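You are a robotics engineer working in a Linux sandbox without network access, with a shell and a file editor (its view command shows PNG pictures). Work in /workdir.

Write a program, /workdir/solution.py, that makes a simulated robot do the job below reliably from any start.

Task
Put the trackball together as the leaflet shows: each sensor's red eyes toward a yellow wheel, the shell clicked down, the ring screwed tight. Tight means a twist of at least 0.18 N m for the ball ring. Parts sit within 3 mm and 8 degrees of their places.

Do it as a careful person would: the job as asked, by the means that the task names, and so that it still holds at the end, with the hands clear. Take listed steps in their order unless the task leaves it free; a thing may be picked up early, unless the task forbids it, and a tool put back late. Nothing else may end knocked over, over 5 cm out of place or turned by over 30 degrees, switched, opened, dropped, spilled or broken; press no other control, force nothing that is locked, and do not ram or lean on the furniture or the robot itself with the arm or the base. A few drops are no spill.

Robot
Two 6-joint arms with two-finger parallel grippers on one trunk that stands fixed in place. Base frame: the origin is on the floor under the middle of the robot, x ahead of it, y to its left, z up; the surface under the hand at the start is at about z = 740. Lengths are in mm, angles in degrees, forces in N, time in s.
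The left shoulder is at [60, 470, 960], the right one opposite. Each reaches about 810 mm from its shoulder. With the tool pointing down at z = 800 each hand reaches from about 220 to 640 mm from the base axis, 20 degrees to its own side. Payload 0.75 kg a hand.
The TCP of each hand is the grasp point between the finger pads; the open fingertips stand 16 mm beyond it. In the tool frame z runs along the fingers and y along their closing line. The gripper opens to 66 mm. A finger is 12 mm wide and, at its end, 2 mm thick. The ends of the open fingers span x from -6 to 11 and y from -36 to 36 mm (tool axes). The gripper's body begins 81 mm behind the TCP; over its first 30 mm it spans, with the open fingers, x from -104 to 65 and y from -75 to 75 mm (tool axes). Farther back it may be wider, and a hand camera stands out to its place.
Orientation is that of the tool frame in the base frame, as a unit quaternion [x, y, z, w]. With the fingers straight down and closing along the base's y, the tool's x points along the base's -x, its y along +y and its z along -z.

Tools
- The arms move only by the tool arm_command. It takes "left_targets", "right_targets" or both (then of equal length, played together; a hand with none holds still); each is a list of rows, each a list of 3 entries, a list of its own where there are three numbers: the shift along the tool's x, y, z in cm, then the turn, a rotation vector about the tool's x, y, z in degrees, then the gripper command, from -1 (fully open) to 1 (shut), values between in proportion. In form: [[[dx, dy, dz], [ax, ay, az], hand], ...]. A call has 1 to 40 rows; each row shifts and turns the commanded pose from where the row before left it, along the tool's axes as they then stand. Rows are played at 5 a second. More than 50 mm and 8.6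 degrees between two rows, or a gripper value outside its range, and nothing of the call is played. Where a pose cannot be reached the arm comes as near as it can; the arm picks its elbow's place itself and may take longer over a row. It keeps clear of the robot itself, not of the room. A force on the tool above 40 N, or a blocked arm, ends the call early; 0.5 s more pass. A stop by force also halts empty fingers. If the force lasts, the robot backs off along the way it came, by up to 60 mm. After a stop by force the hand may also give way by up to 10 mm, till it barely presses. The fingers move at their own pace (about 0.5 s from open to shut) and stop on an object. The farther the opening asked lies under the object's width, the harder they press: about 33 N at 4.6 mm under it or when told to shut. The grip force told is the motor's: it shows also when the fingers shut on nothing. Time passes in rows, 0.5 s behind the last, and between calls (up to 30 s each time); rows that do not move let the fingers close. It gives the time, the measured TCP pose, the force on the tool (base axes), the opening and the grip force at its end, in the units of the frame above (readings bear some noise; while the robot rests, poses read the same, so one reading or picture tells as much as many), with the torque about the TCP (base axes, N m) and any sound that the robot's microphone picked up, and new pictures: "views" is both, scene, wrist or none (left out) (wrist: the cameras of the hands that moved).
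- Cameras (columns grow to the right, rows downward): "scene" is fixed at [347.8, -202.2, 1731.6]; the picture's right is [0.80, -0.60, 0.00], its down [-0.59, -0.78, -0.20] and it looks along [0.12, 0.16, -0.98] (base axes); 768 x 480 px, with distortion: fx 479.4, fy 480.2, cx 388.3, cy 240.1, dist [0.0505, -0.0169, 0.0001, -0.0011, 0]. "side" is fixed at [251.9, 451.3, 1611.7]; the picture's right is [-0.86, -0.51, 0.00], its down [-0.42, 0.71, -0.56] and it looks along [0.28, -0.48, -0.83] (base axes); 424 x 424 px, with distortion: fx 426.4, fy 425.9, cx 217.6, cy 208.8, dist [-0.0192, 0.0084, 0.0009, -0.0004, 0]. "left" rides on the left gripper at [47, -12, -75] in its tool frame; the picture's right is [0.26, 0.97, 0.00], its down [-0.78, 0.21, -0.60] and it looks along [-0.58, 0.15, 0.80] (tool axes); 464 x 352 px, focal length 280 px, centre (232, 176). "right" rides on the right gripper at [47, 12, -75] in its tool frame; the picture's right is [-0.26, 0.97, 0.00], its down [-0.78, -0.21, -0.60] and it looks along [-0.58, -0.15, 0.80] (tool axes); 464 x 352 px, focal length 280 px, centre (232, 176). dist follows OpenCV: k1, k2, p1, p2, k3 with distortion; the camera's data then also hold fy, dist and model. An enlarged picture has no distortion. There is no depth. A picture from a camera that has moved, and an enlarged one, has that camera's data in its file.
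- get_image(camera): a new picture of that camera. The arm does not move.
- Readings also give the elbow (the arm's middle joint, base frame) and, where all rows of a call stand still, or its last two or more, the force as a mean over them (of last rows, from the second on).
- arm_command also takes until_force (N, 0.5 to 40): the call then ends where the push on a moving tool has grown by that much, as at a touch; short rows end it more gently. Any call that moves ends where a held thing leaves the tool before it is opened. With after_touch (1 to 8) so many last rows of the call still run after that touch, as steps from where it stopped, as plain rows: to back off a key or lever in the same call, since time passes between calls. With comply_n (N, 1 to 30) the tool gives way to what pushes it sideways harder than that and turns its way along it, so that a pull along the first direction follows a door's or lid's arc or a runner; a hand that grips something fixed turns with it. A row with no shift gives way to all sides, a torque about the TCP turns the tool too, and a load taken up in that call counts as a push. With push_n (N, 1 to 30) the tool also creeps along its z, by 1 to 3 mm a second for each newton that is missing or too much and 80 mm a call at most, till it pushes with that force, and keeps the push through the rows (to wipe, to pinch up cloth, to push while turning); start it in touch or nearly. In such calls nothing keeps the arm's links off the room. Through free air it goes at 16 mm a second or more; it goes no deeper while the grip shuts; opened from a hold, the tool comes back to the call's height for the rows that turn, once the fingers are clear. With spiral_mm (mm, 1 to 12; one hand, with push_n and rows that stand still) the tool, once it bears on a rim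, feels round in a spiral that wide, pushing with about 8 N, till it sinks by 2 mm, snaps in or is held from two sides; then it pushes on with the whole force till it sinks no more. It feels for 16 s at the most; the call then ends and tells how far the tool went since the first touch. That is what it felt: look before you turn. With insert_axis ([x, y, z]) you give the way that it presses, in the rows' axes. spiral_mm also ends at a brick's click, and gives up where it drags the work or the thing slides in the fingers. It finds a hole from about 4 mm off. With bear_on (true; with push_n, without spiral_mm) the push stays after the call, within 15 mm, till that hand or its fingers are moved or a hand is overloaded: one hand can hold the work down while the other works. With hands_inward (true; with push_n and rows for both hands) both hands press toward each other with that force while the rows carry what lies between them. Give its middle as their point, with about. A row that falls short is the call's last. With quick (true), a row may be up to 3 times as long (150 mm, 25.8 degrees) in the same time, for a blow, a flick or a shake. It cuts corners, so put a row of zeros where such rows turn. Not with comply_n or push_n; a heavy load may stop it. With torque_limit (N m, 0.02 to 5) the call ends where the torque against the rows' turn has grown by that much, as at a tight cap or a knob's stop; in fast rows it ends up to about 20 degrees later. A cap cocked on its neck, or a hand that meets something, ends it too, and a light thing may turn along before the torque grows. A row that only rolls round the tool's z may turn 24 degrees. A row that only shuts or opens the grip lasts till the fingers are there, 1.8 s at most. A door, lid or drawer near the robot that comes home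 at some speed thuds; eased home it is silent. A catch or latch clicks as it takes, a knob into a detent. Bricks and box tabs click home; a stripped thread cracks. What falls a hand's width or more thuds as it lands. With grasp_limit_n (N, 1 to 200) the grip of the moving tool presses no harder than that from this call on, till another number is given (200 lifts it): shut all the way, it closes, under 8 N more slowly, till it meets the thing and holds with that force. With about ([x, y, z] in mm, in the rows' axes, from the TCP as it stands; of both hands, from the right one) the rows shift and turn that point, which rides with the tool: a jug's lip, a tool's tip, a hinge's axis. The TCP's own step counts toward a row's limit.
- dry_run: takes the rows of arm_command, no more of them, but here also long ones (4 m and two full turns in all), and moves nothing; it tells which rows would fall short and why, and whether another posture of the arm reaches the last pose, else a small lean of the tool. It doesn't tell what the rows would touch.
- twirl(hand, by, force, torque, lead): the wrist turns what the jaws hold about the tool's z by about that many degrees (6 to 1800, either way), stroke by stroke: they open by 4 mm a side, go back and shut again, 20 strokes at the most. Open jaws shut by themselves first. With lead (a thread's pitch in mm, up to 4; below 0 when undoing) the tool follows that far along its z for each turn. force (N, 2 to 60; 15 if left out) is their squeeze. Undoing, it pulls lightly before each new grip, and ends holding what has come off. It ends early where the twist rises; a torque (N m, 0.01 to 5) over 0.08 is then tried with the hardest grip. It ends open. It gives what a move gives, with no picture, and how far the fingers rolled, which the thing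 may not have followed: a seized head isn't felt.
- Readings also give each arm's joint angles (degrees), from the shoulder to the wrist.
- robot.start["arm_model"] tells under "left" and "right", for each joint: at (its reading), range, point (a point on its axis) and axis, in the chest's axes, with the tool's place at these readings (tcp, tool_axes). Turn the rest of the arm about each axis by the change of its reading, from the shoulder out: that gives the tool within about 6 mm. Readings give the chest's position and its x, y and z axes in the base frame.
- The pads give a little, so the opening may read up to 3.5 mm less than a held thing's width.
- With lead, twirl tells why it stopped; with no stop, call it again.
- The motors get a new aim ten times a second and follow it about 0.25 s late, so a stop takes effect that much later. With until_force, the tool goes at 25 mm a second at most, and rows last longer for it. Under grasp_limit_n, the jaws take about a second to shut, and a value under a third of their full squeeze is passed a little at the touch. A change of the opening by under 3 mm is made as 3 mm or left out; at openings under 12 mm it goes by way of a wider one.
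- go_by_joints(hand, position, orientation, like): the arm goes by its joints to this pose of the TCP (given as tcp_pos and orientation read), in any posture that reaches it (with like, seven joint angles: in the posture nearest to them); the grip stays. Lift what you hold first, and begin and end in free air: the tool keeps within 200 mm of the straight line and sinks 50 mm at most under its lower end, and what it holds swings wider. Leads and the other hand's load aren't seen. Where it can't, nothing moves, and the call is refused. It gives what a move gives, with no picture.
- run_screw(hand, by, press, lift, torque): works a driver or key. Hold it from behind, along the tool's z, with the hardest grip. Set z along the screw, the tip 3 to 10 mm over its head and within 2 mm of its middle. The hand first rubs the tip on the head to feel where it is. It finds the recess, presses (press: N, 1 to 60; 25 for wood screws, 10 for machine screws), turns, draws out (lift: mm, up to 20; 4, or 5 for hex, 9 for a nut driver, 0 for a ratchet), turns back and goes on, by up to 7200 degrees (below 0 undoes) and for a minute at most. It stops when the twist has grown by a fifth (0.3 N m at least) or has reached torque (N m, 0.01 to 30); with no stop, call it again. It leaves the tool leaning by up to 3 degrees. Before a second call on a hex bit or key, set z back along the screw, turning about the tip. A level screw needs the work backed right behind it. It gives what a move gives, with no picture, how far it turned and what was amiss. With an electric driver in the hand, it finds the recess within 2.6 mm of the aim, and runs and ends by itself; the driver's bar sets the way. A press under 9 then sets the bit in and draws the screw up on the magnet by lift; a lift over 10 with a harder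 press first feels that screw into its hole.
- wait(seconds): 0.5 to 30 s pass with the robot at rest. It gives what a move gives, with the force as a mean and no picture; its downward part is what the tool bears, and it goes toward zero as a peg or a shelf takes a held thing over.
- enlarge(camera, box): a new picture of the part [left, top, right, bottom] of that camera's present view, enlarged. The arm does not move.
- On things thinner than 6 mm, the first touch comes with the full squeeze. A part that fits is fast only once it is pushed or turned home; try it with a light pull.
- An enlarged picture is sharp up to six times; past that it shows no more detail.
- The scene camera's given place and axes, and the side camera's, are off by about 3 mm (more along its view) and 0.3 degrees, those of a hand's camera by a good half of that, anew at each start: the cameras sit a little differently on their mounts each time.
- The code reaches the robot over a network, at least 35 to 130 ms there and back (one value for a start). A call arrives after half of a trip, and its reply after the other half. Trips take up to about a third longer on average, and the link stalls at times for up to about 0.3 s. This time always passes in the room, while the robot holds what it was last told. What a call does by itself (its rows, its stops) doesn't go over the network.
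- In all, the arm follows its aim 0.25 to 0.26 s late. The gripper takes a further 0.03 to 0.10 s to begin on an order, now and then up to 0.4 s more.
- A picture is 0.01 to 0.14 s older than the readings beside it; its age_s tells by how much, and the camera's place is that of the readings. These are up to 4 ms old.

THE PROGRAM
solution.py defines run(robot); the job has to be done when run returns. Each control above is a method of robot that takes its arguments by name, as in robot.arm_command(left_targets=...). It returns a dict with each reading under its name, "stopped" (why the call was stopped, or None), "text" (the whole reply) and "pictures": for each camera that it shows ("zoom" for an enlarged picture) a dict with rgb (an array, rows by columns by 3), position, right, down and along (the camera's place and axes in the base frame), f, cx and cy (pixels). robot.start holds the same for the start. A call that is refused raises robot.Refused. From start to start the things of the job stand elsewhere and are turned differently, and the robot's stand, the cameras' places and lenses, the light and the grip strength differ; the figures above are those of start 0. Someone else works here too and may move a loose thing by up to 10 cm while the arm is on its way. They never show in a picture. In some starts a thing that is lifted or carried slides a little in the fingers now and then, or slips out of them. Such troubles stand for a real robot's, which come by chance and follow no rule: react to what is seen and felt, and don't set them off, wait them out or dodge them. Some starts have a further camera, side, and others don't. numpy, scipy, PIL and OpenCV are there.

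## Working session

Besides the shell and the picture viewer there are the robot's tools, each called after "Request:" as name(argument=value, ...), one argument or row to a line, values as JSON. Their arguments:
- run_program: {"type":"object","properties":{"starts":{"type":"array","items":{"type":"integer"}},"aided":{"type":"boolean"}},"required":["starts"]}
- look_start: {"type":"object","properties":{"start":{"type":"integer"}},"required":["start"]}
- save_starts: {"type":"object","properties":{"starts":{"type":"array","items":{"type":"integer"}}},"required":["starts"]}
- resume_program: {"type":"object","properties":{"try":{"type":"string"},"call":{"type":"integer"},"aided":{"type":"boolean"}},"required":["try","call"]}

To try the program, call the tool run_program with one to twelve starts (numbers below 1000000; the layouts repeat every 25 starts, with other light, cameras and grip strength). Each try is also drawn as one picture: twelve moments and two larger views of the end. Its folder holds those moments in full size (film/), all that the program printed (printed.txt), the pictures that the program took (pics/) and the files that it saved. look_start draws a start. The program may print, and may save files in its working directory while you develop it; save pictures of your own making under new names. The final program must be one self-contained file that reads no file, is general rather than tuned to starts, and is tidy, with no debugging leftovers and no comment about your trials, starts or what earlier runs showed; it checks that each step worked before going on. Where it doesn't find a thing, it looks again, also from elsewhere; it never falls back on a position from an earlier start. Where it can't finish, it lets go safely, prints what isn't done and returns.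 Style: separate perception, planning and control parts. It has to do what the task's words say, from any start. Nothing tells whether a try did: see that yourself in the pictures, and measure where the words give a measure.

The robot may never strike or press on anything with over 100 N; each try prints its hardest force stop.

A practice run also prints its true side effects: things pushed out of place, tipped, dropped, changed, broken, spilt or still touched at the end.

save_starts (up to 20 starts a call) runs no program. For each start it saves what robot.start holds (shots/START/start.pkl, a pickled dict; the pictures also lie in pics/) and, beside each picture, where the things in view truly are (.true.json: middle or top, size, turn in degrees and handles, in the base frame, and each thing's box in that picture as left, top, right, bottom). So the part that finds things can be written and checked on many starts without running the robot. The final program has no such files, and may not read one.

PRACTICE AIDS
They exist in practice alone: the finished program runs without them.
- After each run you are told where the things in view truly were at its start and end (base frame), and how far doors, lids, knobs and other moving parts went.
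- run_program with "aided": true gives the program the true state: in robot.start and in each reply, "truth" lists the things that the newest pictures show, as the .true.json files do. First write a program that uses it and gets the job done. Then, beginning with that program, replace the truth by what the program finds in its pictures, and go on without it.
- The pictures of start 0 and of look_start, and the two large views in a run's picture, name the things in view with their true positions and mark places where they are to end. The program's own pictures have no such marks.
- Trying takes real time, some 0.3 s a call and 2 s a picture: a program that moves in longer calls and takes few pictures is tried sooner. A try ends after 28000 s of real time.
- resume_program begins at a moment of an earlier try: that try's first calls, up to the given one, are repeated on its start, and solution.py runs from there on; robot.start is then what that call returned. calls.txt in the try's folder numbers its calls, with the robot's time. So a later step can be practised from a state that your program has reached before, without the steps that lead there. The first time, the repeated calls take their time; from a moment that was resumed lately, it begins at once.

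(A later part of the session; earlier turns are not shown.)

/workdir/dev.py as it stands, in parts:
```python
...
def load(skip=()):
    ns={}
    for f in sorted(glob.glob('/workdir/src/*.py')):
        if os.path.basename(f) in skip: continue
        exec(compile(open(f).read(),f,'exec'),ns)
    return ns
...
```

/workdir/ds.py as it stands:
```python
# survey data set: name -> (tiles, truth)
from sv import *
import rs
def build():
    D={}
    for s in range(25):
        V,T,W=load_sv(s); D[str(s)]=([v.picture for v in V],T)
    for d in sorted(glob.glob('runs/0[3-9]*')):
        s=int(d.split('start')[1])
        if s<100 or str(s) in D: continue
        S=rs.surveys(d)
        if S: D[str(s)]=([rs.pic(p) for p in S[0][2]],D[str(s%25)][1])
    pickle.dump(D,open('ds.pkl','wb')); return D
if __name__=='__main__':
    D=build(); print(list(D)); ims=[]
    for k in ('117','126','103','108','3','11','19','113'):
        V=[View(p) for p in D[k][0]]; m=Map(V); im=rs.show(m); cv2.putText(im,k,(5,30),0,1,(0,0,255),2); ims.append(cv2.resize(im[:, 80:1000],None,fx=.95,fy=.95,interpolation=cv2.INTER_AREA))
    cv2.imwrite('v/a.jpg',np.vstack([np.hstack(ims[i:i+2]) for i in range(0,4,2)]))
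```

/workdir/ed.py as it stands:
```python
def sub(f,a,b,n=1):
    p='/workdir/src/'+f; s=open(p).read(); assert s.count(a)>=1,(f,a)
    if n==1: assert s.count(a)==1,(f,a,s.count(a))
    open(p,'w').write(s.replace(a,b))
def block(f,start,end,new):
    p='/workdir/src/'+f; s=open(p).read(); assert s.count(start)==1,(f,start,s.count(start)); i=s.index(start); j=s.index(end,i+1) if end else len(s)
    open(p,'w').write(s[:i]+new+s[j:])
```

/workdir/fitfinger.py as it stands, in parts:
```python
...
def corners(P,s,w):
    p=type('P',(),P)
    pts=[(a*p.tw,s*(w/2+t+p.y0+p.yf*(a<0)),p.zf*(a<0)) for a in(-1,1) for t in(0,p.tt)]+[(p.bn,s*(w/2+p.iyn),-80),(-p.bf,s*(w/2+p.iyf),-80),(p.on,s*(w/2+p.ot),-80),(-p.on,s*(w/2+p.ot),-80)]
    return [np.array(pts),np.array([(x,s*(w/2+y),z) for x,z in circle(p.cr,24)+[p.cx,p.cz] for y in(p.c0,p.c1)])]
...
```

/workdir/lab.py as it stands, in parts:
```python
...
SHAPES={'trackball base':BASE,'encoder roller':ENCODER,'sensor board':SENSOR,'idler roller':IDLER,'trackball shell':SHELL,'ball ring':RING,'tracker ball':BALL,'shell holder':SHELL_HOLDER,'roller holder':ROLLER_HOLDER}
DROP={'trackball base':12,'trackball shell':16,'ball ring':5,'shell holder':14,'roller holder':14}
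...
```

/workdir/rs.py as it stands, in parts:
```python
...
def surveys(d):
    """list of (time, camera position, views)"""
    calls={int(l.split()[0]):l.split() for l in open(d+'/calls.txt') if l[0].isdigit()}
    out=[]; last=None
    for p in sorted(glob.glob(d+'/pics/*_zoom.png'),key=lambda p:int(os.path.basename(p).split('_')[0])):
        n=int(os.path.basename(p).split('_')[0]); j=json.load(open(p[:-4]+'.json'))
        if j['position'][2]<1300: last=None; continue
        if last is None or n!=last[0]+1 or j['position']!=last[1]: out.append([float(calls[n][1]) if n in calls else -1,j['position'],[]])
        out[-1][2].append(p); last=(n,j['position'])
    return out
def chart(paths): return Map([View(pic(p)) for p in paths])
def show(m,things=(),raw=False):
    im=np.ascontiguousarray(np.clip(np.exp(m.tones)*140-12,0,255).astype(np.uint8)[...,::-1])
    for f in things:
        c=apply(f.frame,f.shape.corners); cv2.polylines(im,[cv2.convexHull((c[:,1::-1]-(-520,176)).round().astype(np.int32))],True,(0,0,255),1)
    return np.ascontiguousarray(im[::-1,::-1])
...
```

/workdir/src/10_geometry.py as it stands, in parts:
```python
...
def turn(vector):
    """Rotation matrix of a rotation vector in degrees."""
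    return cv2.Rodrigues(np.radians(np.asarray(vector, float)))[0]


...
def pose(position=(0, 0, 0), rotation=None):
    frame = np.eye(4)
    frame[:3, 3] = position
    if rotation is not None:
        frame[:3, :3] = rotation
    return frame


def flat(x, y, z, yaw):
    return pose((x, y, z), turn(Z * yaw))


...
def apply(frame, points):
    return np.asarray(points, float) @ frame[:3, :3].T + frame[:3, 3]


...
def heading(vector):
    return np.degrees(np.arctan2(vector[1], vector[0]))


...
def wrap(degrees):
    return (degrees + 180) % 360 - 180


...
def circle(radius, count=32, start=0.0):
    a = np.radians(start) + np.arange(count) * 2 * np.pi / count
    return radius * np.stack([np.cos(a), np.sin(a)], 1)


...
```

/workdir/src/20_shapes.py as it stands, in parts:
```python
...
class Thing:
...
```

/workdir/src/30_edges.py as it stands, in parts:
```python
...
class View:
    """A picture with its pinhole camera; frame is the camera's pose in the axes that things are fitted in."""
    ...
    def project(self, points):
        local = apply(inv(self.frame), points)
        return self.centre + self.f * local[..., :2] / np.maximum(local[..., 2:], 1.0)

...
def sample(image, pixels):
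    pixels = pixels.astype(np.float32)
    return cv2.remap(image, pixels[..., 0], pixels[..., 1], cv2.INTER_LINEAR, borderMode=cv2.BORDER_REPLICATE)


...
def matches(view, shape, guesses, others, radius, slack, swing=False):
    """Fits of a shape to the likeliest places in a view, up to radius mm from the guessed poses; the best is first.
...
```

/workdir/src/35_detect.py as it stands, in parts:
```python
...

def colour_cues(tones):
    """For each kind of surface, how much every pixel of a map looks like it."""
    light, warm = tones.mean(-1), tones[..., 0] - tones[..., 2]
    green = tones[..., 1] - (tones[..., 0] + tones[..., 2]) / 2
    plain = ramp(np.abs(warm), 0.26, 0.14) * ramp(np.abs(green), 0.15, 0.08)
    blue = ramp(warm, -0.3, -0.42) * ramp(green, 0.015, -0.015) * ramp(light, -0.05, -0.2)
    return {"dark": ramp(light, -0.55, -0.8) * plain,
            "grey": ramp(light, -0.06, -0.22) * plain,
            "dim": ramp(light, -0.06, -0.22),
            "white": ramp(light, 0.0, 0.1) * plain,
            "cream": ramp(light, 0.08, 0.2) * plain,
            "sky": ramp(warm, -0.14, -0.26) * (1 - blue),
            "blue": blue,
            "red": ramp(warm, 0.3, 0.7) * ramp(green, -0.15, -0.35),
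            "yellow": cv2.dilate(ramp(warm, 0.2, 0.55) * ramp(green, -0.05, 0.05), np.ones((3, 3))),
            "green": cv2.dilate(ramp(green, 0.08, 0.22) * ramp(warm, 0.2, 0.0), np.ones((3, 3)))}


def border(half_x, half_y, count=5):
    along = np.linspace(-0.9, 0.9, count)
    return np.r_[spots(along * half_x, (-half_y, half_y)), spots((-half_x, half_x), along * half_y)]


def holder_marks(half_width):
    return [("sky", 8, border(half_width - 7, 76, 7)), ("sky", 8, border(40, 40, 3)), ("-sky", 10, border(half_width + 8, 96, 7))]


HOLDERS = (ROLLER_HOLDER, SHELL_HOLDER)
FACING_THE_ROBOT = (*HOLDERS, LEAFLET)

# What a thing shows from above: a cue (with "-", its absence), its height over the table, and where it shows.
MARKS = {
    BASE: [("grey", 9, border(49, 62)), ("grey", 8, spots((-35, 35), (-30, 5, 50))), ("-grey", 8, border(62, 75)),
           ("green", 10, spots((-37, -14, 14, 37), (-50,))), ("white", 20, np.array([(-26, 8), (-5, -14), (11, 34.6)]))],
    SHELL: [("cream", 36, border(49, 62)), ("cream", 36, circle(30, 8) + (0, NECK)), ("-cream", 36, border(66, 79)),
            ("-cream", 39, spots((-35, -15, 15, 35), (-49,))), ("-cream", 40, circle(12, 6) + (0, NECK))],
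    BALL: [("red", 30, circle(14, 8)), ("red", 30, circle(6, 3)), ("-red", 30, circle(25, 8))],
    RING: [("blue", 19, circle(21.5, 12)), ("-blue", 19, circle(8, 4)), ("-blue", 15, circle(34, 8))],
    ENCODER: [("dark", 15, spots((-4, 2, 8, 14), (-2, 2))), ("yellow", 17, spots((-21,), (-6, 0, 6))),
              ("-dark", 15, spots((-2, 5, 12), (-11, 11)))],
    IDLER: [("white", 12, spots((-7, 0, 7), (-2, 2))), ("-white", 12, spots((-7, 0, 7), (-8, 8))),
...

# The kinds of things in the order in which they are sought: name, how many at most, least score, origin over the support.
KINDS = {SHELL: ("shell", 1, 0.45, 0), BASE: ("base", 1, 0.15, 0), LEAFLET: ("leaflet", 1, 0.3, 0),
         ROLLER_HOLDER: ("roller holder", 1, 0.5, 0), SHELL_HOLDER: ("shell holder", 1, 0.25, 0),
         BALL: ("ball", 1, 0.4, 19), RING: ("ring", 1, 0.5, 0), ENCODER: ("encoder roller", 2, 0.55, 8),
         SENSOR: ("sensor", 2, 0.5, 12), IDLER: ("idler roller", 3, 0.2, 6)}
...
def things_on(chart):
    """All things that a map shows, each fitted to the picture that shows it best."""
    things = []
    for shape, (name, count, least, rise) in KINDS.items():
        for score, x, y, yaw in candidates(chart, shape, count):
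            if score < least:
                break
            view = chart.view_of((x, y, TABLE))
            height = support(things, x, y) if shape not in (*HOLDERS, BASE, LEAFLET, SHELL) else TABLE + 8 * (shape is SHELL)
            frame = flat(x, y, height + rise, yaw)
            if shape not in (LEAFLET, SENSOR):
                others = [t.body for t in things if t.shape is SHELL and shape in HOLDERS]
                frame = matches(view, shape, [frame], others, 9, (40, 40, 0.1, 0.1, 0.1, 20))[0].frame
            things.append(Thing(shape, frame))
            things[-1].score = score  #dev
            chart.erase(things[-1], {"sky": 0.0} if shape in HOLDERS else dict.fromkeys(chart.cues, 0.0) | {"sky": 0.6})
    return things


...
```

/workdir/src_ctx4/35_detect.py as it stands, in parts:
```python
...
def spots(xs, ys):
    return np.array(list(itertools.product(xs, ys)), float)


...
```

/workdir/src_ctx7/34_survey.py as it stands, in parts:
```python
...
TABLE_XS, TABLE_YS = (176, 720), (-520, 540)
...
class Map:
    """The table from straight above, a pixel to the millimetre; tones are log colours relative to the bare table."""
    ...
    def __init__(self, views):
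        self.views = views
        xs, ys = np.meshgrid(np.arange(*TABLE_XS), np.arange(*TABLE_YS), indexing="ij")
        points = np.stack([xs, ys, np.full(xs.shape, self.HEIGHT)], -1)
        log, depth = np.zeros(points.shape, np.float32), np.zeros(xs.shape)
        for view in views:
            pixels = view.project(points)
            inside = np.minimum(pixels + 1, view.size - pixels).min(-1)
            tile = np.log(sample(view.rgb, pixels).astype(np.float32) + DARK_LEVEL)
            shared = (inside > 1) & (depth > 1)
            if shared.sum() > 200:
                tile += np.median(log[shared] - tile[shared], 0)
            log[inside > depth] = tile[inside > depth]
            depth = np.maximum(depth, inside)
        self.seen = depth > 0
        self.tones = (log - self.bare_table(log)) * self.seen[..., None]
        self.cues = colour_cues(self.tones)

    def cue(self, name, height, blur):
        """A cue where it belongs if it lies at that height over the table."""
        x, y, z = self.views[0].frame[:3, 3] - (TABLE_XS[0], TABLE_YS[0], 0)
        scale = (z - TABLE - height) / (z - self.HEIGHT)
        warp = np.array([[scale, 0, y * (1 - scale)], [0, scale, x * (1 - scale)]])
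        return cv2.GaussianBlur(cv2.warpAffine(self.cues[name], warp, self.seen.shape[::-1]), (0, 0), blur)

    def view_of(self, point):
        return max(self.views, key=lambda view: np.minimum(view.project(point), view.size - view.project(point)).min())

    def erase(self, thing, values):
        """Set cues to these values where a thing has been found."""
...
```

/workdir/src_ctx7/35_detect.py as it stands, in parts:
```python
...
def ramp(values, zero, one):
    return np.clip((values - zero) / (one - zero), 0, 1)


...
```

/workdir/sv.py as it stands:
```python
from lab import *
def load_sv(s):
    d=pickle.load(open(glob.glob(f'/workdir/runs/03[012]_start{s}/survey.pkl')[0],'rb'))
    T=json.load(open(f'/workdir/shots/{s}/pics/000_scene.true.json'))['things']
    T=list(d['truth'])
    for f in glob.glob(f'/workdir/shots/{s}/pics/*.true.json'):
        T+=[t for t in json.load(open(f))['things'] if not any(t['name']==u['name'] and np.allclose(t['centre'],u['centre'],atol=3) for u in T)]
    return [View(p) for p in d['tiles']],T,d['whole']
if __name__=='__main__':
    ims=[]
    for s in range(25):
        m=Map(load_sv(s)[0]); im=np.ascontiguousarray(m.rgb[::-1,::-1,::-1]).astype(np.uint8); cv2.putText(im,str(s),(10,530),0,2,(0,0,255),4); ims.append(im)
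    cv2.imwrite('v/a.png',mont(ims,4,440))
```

View /workdir/v/a.jpg

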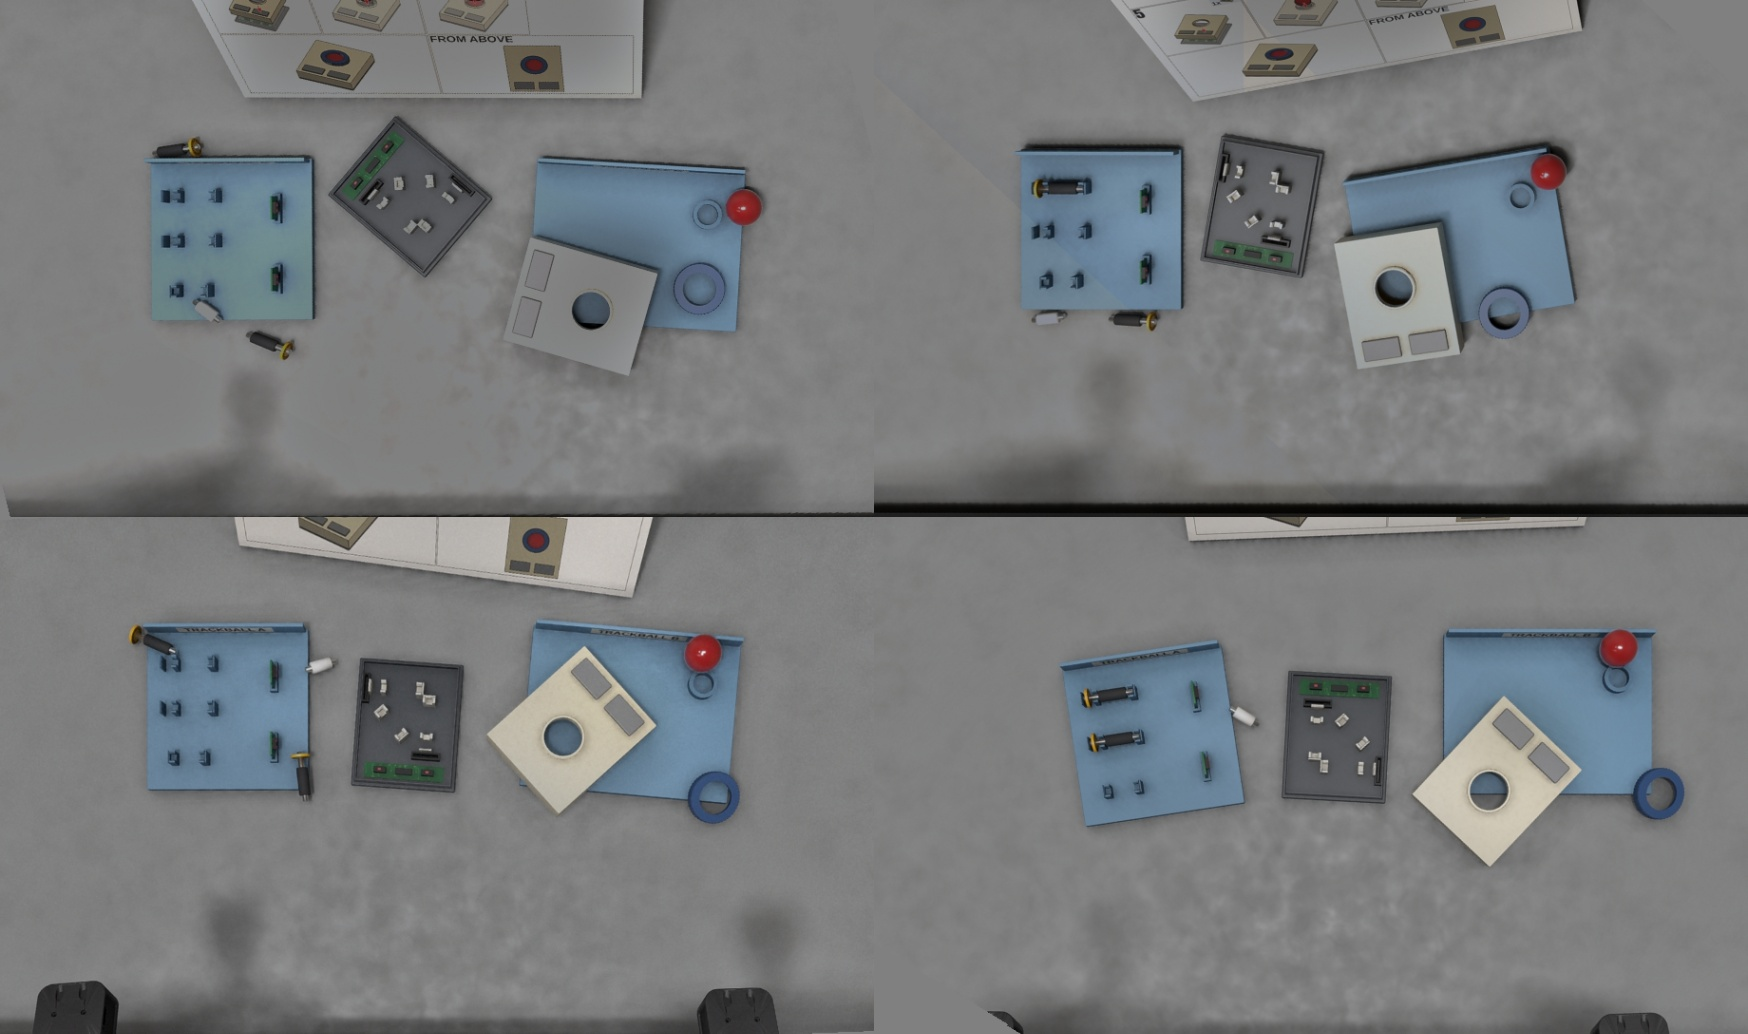

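```bash
cd /workdir; export OMP_NUM_THREADS=1 OPENBLAS_NUM_THREADS=1; cp -r src src_ctx9a; python - <<'E'
from ed import *
sub('34_survey.py','''        self.cues = colour_cues(self.tones)
''','''        self.cues = colour_cues(self.tones) | edge_cues(self.tones, self.seen)
''')
block('35_detect.py','def colour_cues(','# The kinds of things in the order','''def colour_cues(tones):
    """For each kind of surface, how much every pixel of a map looks like it."""
    light, warm = tones.mean(-1), tones[..., 0] - tones[..., 2]
    green = tones[..., 1] - (tones[..., 0] + tones[..., 2]) / 2
    plain = ramp(np.abs(warm), 0.3, 0.16) * ramp(np.abs(green), 0.17, 0.09)
    return {"dark": ramp(light, -0.45, -0.75) * plain,
            "dim": ramp(light, 0.1, -0.1) * plain,
            "pale": ramp(light, -0.45, -0.15) * plain,
            "blue": ramp(warm, -0.1, -0.22),
            "red": ramp(warm, 0.2, 0.5) * ramp(green, -0.1, -0.25),
            "yellow": cv2.dilate(ramp(warm, 0.2, 0.55) * ramp(green, -0.05, 0.05), np.ones((3, 3))),
            "green": cv2.dilate(ramp(green, 0.08, 0.2) * ramp(warm, 0.2, 0.0), np.ones((3, 3)))}


def edge_cues(tones, seen):
    """Cosine and sine of twice the direction across the edges of a map; both fade to nothing away from edges."""
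    dx, dy = np.gradient(cv2.GaussianBlur(tones, (0, 0), 0.6), axis=(0, 1))
    xx, yy, xy = (cv2.GaussianBlur((a * b).mean(-1), (0, 0), 0.8) for a, b in ((dx, dx), (dy, dy), (dx, dy)))
    scale = xx + yy + max(0.01 ** 2, 5 * np.median((xx + yy)[seen]))
    return {"edge cos": (xx - yy) / scale, "edge sin": 2 * xy / scale}


def border(half_x, half_y, count=5, middle=(0, 0)):
    """Points along a rectangle, each with the direction across it."""
    along = np.linspace(-0.8, 0.8, count)
    return np.r_[across(spots(along * half_x, (-half_y, half_y)) + middle, 90), across(spots((-half_x, half_x), along * half_y) + middle, 0)]


def rim(radius, count, middle=(0, 0)):
    return across(circle(radius, count) + middle, np.arange(count) * 360 / count)


def across(points, directions):
    return np.insert(points, 2, directions, axis=1)


def holder_marks(half_width):
    return [("blue", 8, border(half_width - 7, 72, 6)), ("blue", 8, border(40, 40, 3)), ("-blue", 10, border(half_width + 8, 96, 6)),
            ("edge", 10, border(half_width, 85, 6))]


HOLDERS = (ROLLER_HOLDER, SHELL_HOLDER)
YAWS = {**dict.fromkeys((*HOLDERS, LEAFLET), (-135, -45)), BALL: (0, 1), RING: (0, 1), IDLER: (0, 180), SENSOR: (0, 180)}

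# What a thing shows from above: a cue (with "-", its absence), its height over the table, and where it shows.
MARKS = {
    BASE: [("edge", 8, border(53, 65.5, 6)), ("dim", 8, spots((-35, 35), (-30, 5, 50))), ("green", 10, spots((-37, -14, 14, 37), (-50,)))],
    SHELL: [("edge", 35, border(55, 67.5, 6)), ("edge", 38, rim(21, 16, (0, NECK))), ("pale", 36, border(40, 35, 3, (0, 15))),
            ("edge", 38, np.r_[border(19.8, 10.7, 2, (-25.2, -49.7)), border(19.8, 10.7, 2, (25.2, -49.7))])],
    BALL: [("red", 30, circle(14, 8)), ("red", 30, circle(6, 3)), ("-red", 30, circle(25, 8))],
    RING: [("edge", 17, rim(26.3, 20)), ("edge", 17, rim(17.3, 16)), ("blue", 17, circle(21.5, 12))],
    ENCODER: [("dark", 15, spots((-4, 2, 8, 14), (-2, 2))), ("yellow", 17, spots((-21,), (-6, 0, 6))),
              ("-dark", 15, spots((-2, 5, 12), (-11, 11)))],
    IDLER: [("pale", 12, spots((-7, 0, 7), (-2, 2))), ("-blue", 12, spots((-14, -7, 0, 7, 14), (0,))),
            *[("edge", 12, across(spots((-7, -2, 2, 7), (s * 6,)), 90)) for s in SIDES],
            *[("edge", 12, np.array([(s * 11, -3.5, 0), (s * 11, 3.5, 0), (s * 15, -3, 90), (s * 15, 3, 90)])) for s in SIDES]],
    SENSOR: [("green", 24, spots((0,), (-9, -3, 3, 9))), ("-green", 24, circle(22, 8))],
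    ROLLER_HOLDER: holder_marks(85),
    SHELL_HOLDER: holder_marks(110),
    LEAFLET: [("edge", 2, across(spots(np.arange(-200, 201, 20), (0,)), 90)), ("pale", 8, spots(np.arange(-200, 201, 20), (5,))),
              ("-edge", 2, across(spots((-228, -218, 218, 228), (0,)), 90))],
}


def candidates(chart, shape, count):
    """The places where the map looks most like the shape's marks: (score, x, y, yaw), the best first."""
    size = np.abs(shape.corners[:, :2]).max()
    step, pad = (1, 40) if size < 27 else (3, 240)
    layers = [np.pad(chart.cue(name.strip("-"), height, 0.4 * step + 0.3), pad) for name, height, _ in MARKS[shape]]
    rows, columns = chart.seen.shape
    best, best_yaw = 0.0, 0.0
    for yaw in np.arange(*YAWS.get(shape, (-180, 180)), min(250 // size, 10)):
        score = 1.0
        for layer, (name, _, points) in zip(layers, MARKS[shape]):
            offsets = np.round(points[:, :2] @ turn(Z * yaw)[:2, :2].T).astype(int) + pad
            phases = np.exp(-2j * np.radians(points[:, -1] + yaw)).tolist() if "edge" in name else [1] * len(points)
            total = sum(phase * layer[i:i + rows:step, j:j + columns:step] for phase, (i, j) in zip(phases, offsets))
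            share = np.maximum(total.real / len(points), 0)
            score = score * (1 - share if name[0] == "-" else share)
        best, best_yaw = np.maximum(best, score), np.where(score > best, yaw, best_yaw)
    peaks = np.argwhere((best == ndimage.maximum_filter(best, int(max(size, 20) / step))) & (best > 0.002))
    found = []
    for i, j in sorted(peaks.tolist(), key=lambda peak: -best[tuple(peak)]):
        x, y = TABLE_XS[0] + i * step, TABLE_YS[0] + j * step
        if len(found) < count and all(np.hypot(x - other[1], y - other[2]) > 10 for other in found):
            found.append((best[i, j], x, y, best_yaw[i, j]))
    return found


''')
sub('34_survey.py','''        """A cue where it belongs if it lies at that height over the table."""
''','''        """A cue where it belongs if it lies at that height over the table."""
        if name == "edge":
            return self.cue("edge cos", height, blur) + 1j * self.cue("edge sin", height, blur)
''')
sub('35_detect.py','''{"sky": 0.0} if shape in HOLDERS else dict.fromkeys(chart.cues, 0.0) | {"sky": 0.6})''','''{"blue": 0.0} if shape in HOLDERS else dict.fromkeys(chart.cues, 0.0) | {"blue": 0.6})''')
E
cat > td2.py <<'E'
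# margins of the marks: true score / best false score for each kind, erasing the true things in order
from sv import *
import collections
INV={v:k for k,v in SHAPES.items()}; INV[LEAFLET]='trackball leaflet'
D=pickle.load(open('ds.pkl','rb'))
kinds=[k for k in KINDS if len(sys.argv)<2 or KINDS[k][0].split()[0] in sys.argv[1].split(',') or KINDS[k][0] in sys.argv[1].split(',')]
R=collections.defaultdict(list); t0=time.time()
OLD=pickle.load(open('old_found.pkl','rb')) if os.path.exists('old_found.pkl') else {}
for key,(tiles,T) in D.items():
    m=Map([View(p) for p in tiles]); things=[]
    for shape,(name,count,least,rise) in KINDS.items():
        tt=[t for t in T if t['name']==INV[shape]]
        if shape is LEAFLET:
            true=[flat(*t['centre'][:2],TABLE,t['yaw'])@pose((0,-96,0)) for t in tt]
        else: true=[flat(*t['centre'][:2],t['centre'][2]-DROP.get(t['name'],0),t['yaw']) for t in tt]
        if shape in kinds:
            C=candidates(m,shape,count+3); good=[]; bad=0
            for s,x,y,yaw in C:
                near=[f for f in true if np.hypot(f[0,3]-x,f[1,3]-y)<(22 if shape is not LEAFLET else 40)]
                if near and len(good)<len(true):
                    dy=abs(wrap(yaw-heading(near[0][:3,0]))); dy=min(dy,180-dy) if shape in (IDLER,SENSOR) else 0 if shape in (BALL,RING) else dy
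                    good.append(s if dy<16 else -s)
                elif not near or shape not in (LEAFLET,SHELL,BASE,*HOLDERS): bad=max(bad,s)
            R[name].append((min(good) if len(good)>=len(true) and good else 0,bad,key))
        for f in true:
            if shape is not LEAFLET:
                fit=matches(m.view_of(f[:3,3]),shape,[f],[],12,(40,40,.1,.1,.1,20))[0].frame if shape is not SENSOR else f
            else: fit=f
            if shape not in HOLDERS: m.erase(Thing(shape,fit),dict.fromkeys(m.cues,0.0)|{"blue":0.6})
        if shape is kinds[-1]: break
print('time',(time.time()-t0)/len(D))
for k,v in R.items():
    print(k,'median %.2f'%np.median([x[0] for x in v]),'| low',' '.join('%s:%.2f/%.2f'%(c,a,b) for a,b,c in sorted(v)[:6]),'| false',' '.join('%s:%.2f/%.2f'%(c,a,b) for a,b,c in sorted(v,key=lambda x:-x[1])[:4]))
E
time python td2.py
```

```text
time 3.8742693226511884
shell median 0.45 | low 122:0.00/0.00 104:0.25/0.01 105:0.31/0.01 16:0.35/0.00 17:0.37/0.01 12:0.37/0.01 | false 13:0.54/0.02 20:0.47/0.01 126:0.43/0.01 5:0.45/0.01
base median 0.90 | low 122:0.00/0.02 101:0.11/0.05 11:0.72/0.11 12:0.74/0.07 119:0.78/0.12 109:0.79/0.15 | false 117:0.96/0.16 23:0.96/0.16 109:0.79/0.15 107:0.95/0.15
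leaflet median 0.00 | low 122:0.00/0.50 12:0.00/0.55 104:0.00/0.56 0:0.00/0.60 19:0.00/0.63 119:0.00/0.64 | false 18:0.00/0.96 108:0.00/0.96 24:0.00/0.95 113:0.00/0.95
roller holder median 0.77 | low 101:0.00/0.15 3:0.66/0.26 104:0.69/0.10 103:0.69/0.29 14:0.69/0.28 8:0.69/0.25 | false 111:0.84/0.32 23:0.82/0.32 118:0.80/0.31 119:0.84/0.30
shell holder median 0.39 | low 101:0.00/0.16 122:0.00/0.42 104:0.05/0.38 105:0.15/0.40 12:0.21/0.34 11:0.26/0.37 | false 122:0.00/0.42 0:0.47/0.41 20:0.32/0.41 1:0.26/0.41
ball median 1.00 | low 104:0.00/0.00 122:0.00/0.00 101:0.25/0.00 13:0.99/0.04 14:0.99/0.01 126:0.99/0.04 | false 3:1.00/0.13 21:1.00/0.12 23:1.00/0.11 16:1.00/0.10
ring median 0.64 | low 104:0.00/0.08 105:0.00/0.09 122:0.00/0.12 16:0.45/0.06 11:0.55/0.11 14:0.55/0.11 | false 5:0.64/0.24 1:0.61/0.18 4:0.64/0.16 117:0.66/0.12
encoder roller median 0.99 | low 101:0.00/0.03 113:0.91/0.12 118:0.96/0.06 21:0.96/0.08 6:0.97/0.20 103:0.97/0.14 | false 17:1.00/0.54 117:1.00/0.31 6:0.97/0.20 7:1.00/0.19
sensor median 1.00 | low 101:0.00/0.18 117:0.93/0.34 18:0.99/0.26 109:0.99/0.12 20:0.99/0.25 118:0.99/0.04 | false 12:1.00/0.52 3:1.00/0.49 4:1.00/0.47 1:1.00/0.43
idler roller median 0.22 | low 12:0.01/0.01 21:0.07/0.02 7:0.08/0.01 6:0.08/0.00 107:0.08/0.01 103:0.09/0.01 | false 1:0.19/0.02 117:0.15/0.02 18:0.45/0.02 21:0.07/0.02
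real	2m39.688s
user	2m40.729s
sys	0m1.540s
```

```bash
cd /workdir; export OMP_NUM_THREADS=1 OPENBLAS_NUM_THREADS=1; cat > sh.py <<'E'
from sv import *
import rs
D=pickle.load(open('ds.pkl','rb')); ims=[]
for k in sys.argv[1].split(','):
    m=Map([View(p) for p in D[k][0]]); F=things_on(m) if len(sys.argv)>2 else []
    im=rs.show(m,F); cv2.putText(im,k+' %d'%len(D[k][0]),(85,30),0,1,(0,0,255),2)
    for t in D[k][1]: cv2.circle(im,(int(539-t['centre'][1]),int(719-t['centre'][0])),3,(0,255,255),-1)
    ims.append(cv2.resize(im[:420, 80:1000],None,fx=.8,fy=.8,interpolation=cv2.INTER_AREA))
while len(ims)%2: ims.append(ims[0]*0)
cv2.imwrite('v/a.jpg',np.vstack([np.hstack(ims[i:i+2]) for i in range(0,len(ims),2)]))
E
python sh.py 122,104,101,105,12,21
```

```text
(no output)
```

View /workdir/v/a.jpg

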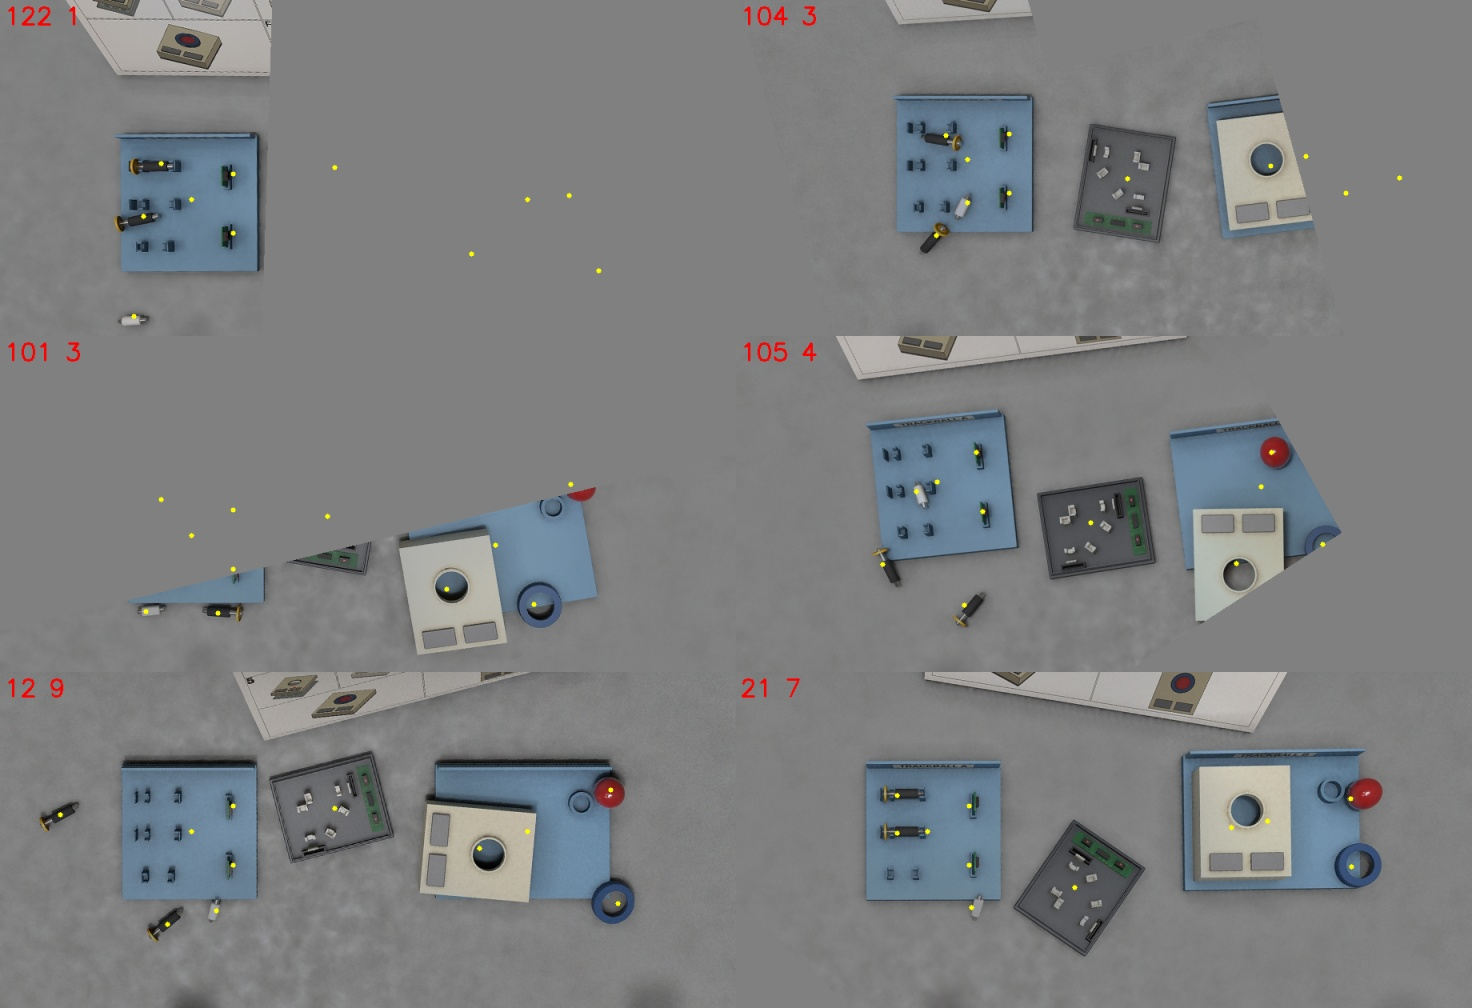

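```bash
cd /workdir; export OMP_NUM_THREADS=1 OPENBLAS_NUM_THREADS=1; sed -i "s/or j\['position'\]!=last\[1\]/or np.abs(np.subtract(j['position'],last[1])).max()>5/" rs.py; python - <<'E'
from ds import *
D=build(); print({k:len(v[0]) for k,v in D.items() if int(k)>99}); ims=[]
for k,(tiles,T) in D.items():
    m=Map([View(p) for p in tiles]); t=[t for t in T if t['name']=='idler roller'][0]; f=flat(*t['centre'],t['yaw'])
    fit=matches(m.view_of(f[:3,3]),IDLER,[f],[],12,(40,40,.1,.1,.1,20))[0]; v=m.view_of(f[:3,3])
    xs,ys=np.meshgrid(np.arange(-27,27,.3),np.arange(-18,18,.3)); P=apply(fit.frame,np.stack([xs,ys,0*xs],-1))
    im=sample(v.rgb,v.project(P))[...,::-1].copy(); cv2.putText(im,'%s %.2f'%(k,fit.score),(2,12),0,.45,(0,0,255),1); ims.append(im)
while len(ims)%9: ims.append(ims[0]*0)
cv2.imwrite('v/a.jpg',np.vstack([np.hstack(ims[i:i+9]) for i in range(0,len(ims),9)]))
E
```

```text
{'101': 3, '104': 3, '109': 9, '110': 6, '100': 7, '103': 6, '105': 4, '107': 7, '108': 7, '111': 9, '113': 8, '117': 6, '118': 6, '119': 8, '122': 1, '126': 7}
```

View /workdir/v/a.jpg

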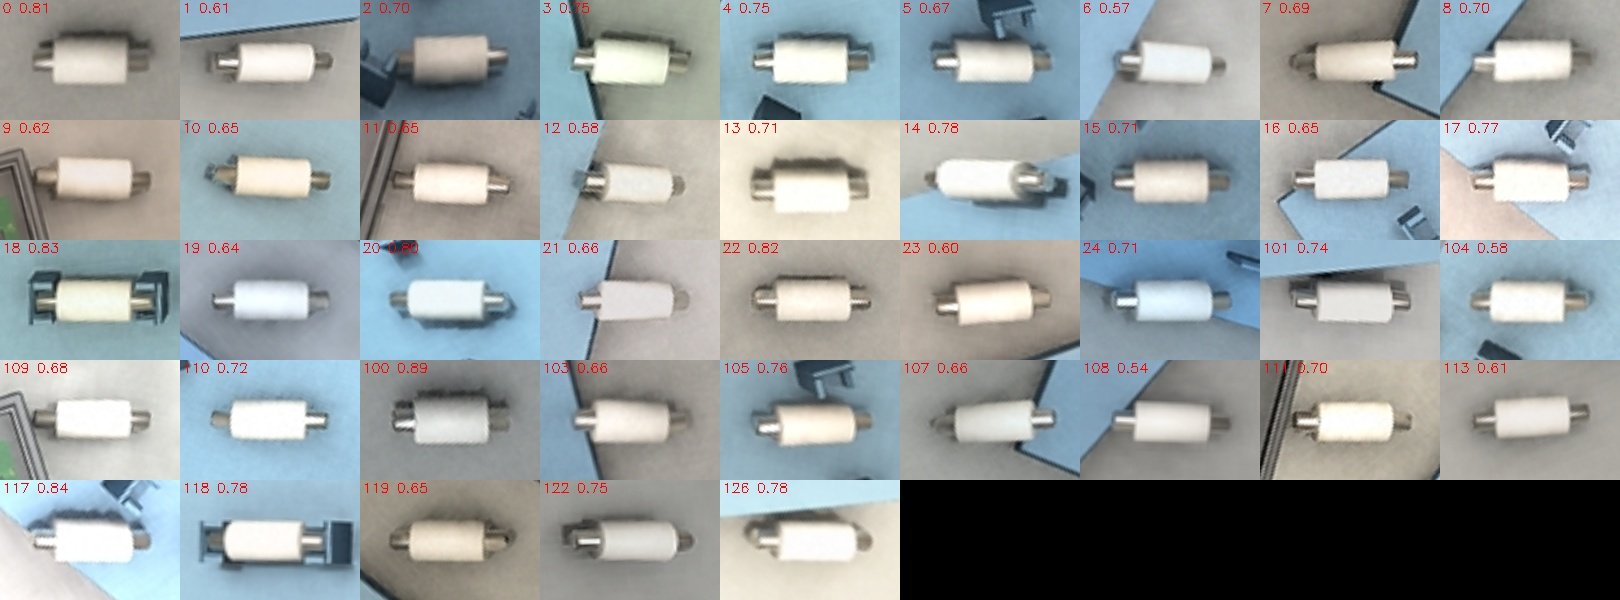

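```bash
cd /workdir; export OMP_NUM_THREADS=1 OPENBLAS_NUM_THREADS=1; python - <<'E'
import pickle
D=pickle.load(open('ds.pkl','rb'))
for k in ('101','104','105','122'): D.pop(k)
pickle.dump(D,open('ds.pkl','wb'))
from ed import *
block('35_detect.py','    IDLER: [("pale"','    SENSOR: [("green"','''    IDLER: [("bright", 12, spots((-7, 0, 7), (-2.5, 2.5))), ("-bright", 12, spots((-7, 0, 7), (-8.5, 8.5))),
            ("-blue", 12, spots((-14, -7, 0, 7, 14), (0,))), ("edge", 12, across(spots((-11, 11), (-3.5, 0, 3.5)), 0)),
            *[("edge", 12, across(spots((-7, -2, 2, 7), (s * 6,)), 90)) for s in SIDES]],
''')
sub('35_detect.py','''            "blue": ramp''','''            "bright": ramp(light - cv2.GaussianBlur(light, (0, 0), 7), 0.0, 0.05) * plain,
            "blue": ramp''')
E
sed -i 's/true=\[flat(\*t\[.centre.\]\[:2\],TABLE,t\[.yaw.\])@pose((0,-96,0)) for t in tt\]/true=[flat(*c[1:3],TABLE,c[3]) for c in candidates(m,LEAFLET,1)]/' td2.py; sed -i 's/if shape not in HOLDERS: m.erase(Thing(shape,fit),dict.fromkeys(m.cues,0.0)|{"blue":0.6})/m.erase(Thing(shape,fit),{"blue":0.0} if shape in HOLDERS else dict.fromkeys(m.cues,0.0)|{"blue":0.6})/' td2.py;  time python td2.py
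```

```text
time 4.118320780831414
shell median 0.45 | low 16:0.35/0.00 17:0.37/0.01 12:0.37/0.01 117:0.38/0.01 15:0.39/0.01 111:0.39/0.01 | false 13:0.54/0.02 20:0.47/0.01 126:0.43/0.01 5:0.45/0.01
base median 0.90 | low 11:0.72/0.11 12:0.74/0.07 119:0.78/0.12 109:0.79/0.15 6:0.80/0.12 19:0.81/0.10 | false 117:0.96/0.16 23:0.96/0.16 109:0.79/0.15 107:0.95/0.15
leaflet median 0.86 | low 12:0.55/0.50 0:0.60/0.59 19:0.63/0.59 119:0.64/0.50 109:0.65/0.62 100:0.68/0.52 | false 21:0.91/0.79 103:0.93/0.77 126:0.86/0.75 23:0.93/0.71
roller holder median 0.77 | low 3:0.66/0.26 103:0.69/0.29 14:0.69/0.28 8:0.69/0.25 4:0.71/0.29 7:0.71/0.28 | false 111:0.84/0.32 23:0.82/0.32 118:0.80/0.31 119:0.84/0.30
shell holder median 0.41 | low 12:0.21/0.06 11:0.26/0.02 1:0.26/0.03 126:0.27/0.01 119:0.27/0.04 19:0.30/0.05 | false 20:0.32/0.06 12:0.21/0.06 118:0.41/0.05 19:0.30/0.05
ball median 1.00 | low 13:0.99/0.00 14:0.99/0.01 126:0.99/0.00 12:1.00/0.04 111:1.00/0.00 19:1.00/0.00 | false 12:1.00/0.04 14:0.99/0.01 2:1.00/0.00 0:1.00/0.00
ring median 0.32 | low 17:0.00/0.01 117:0.00/0.02 109:0.00/0.02 9:0.00/0.02 24:0.11/0.02 0:0.14/0.01 | false 20:0.42/0.03 126:0.29/0.03 13:0.37/0.03 24:0.11/0.02
encoder roller median 0.99 | low 113:0.91/0.12 118:0.96/0.06 21:0.96/0.05 6:0.97/0.20 103:0.97/0.14 3:0.97/0.15 | false 17:1.00/0.54 117:1.00/0.31 6:0.97/0.20 7:1.00/0.19
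sensor median 1.00 | low 117:0.93/0.17 18:0.99/0.26 109:0.99/0.12 20:0.99/0.25 118:0.99/0.04 13:0.99/0.03 | false 12:1.00/0.52 3:1.00/0.49 4:1.00/0.47 10:1.00/0.40
idler roller median 0.44 | low 12:0.15/0.05 21:0.28/0.04 13:0.30/0.08 6:0.30/0.03 23:0.31/0.06 126:0.34/0.04 | false 18:0.49/0.29 100:0.45/0.22 107:0.41/0.11 111:0.38/0.09
real	2m33.075s
user	2m34.736s
sys	0m1.111s
```

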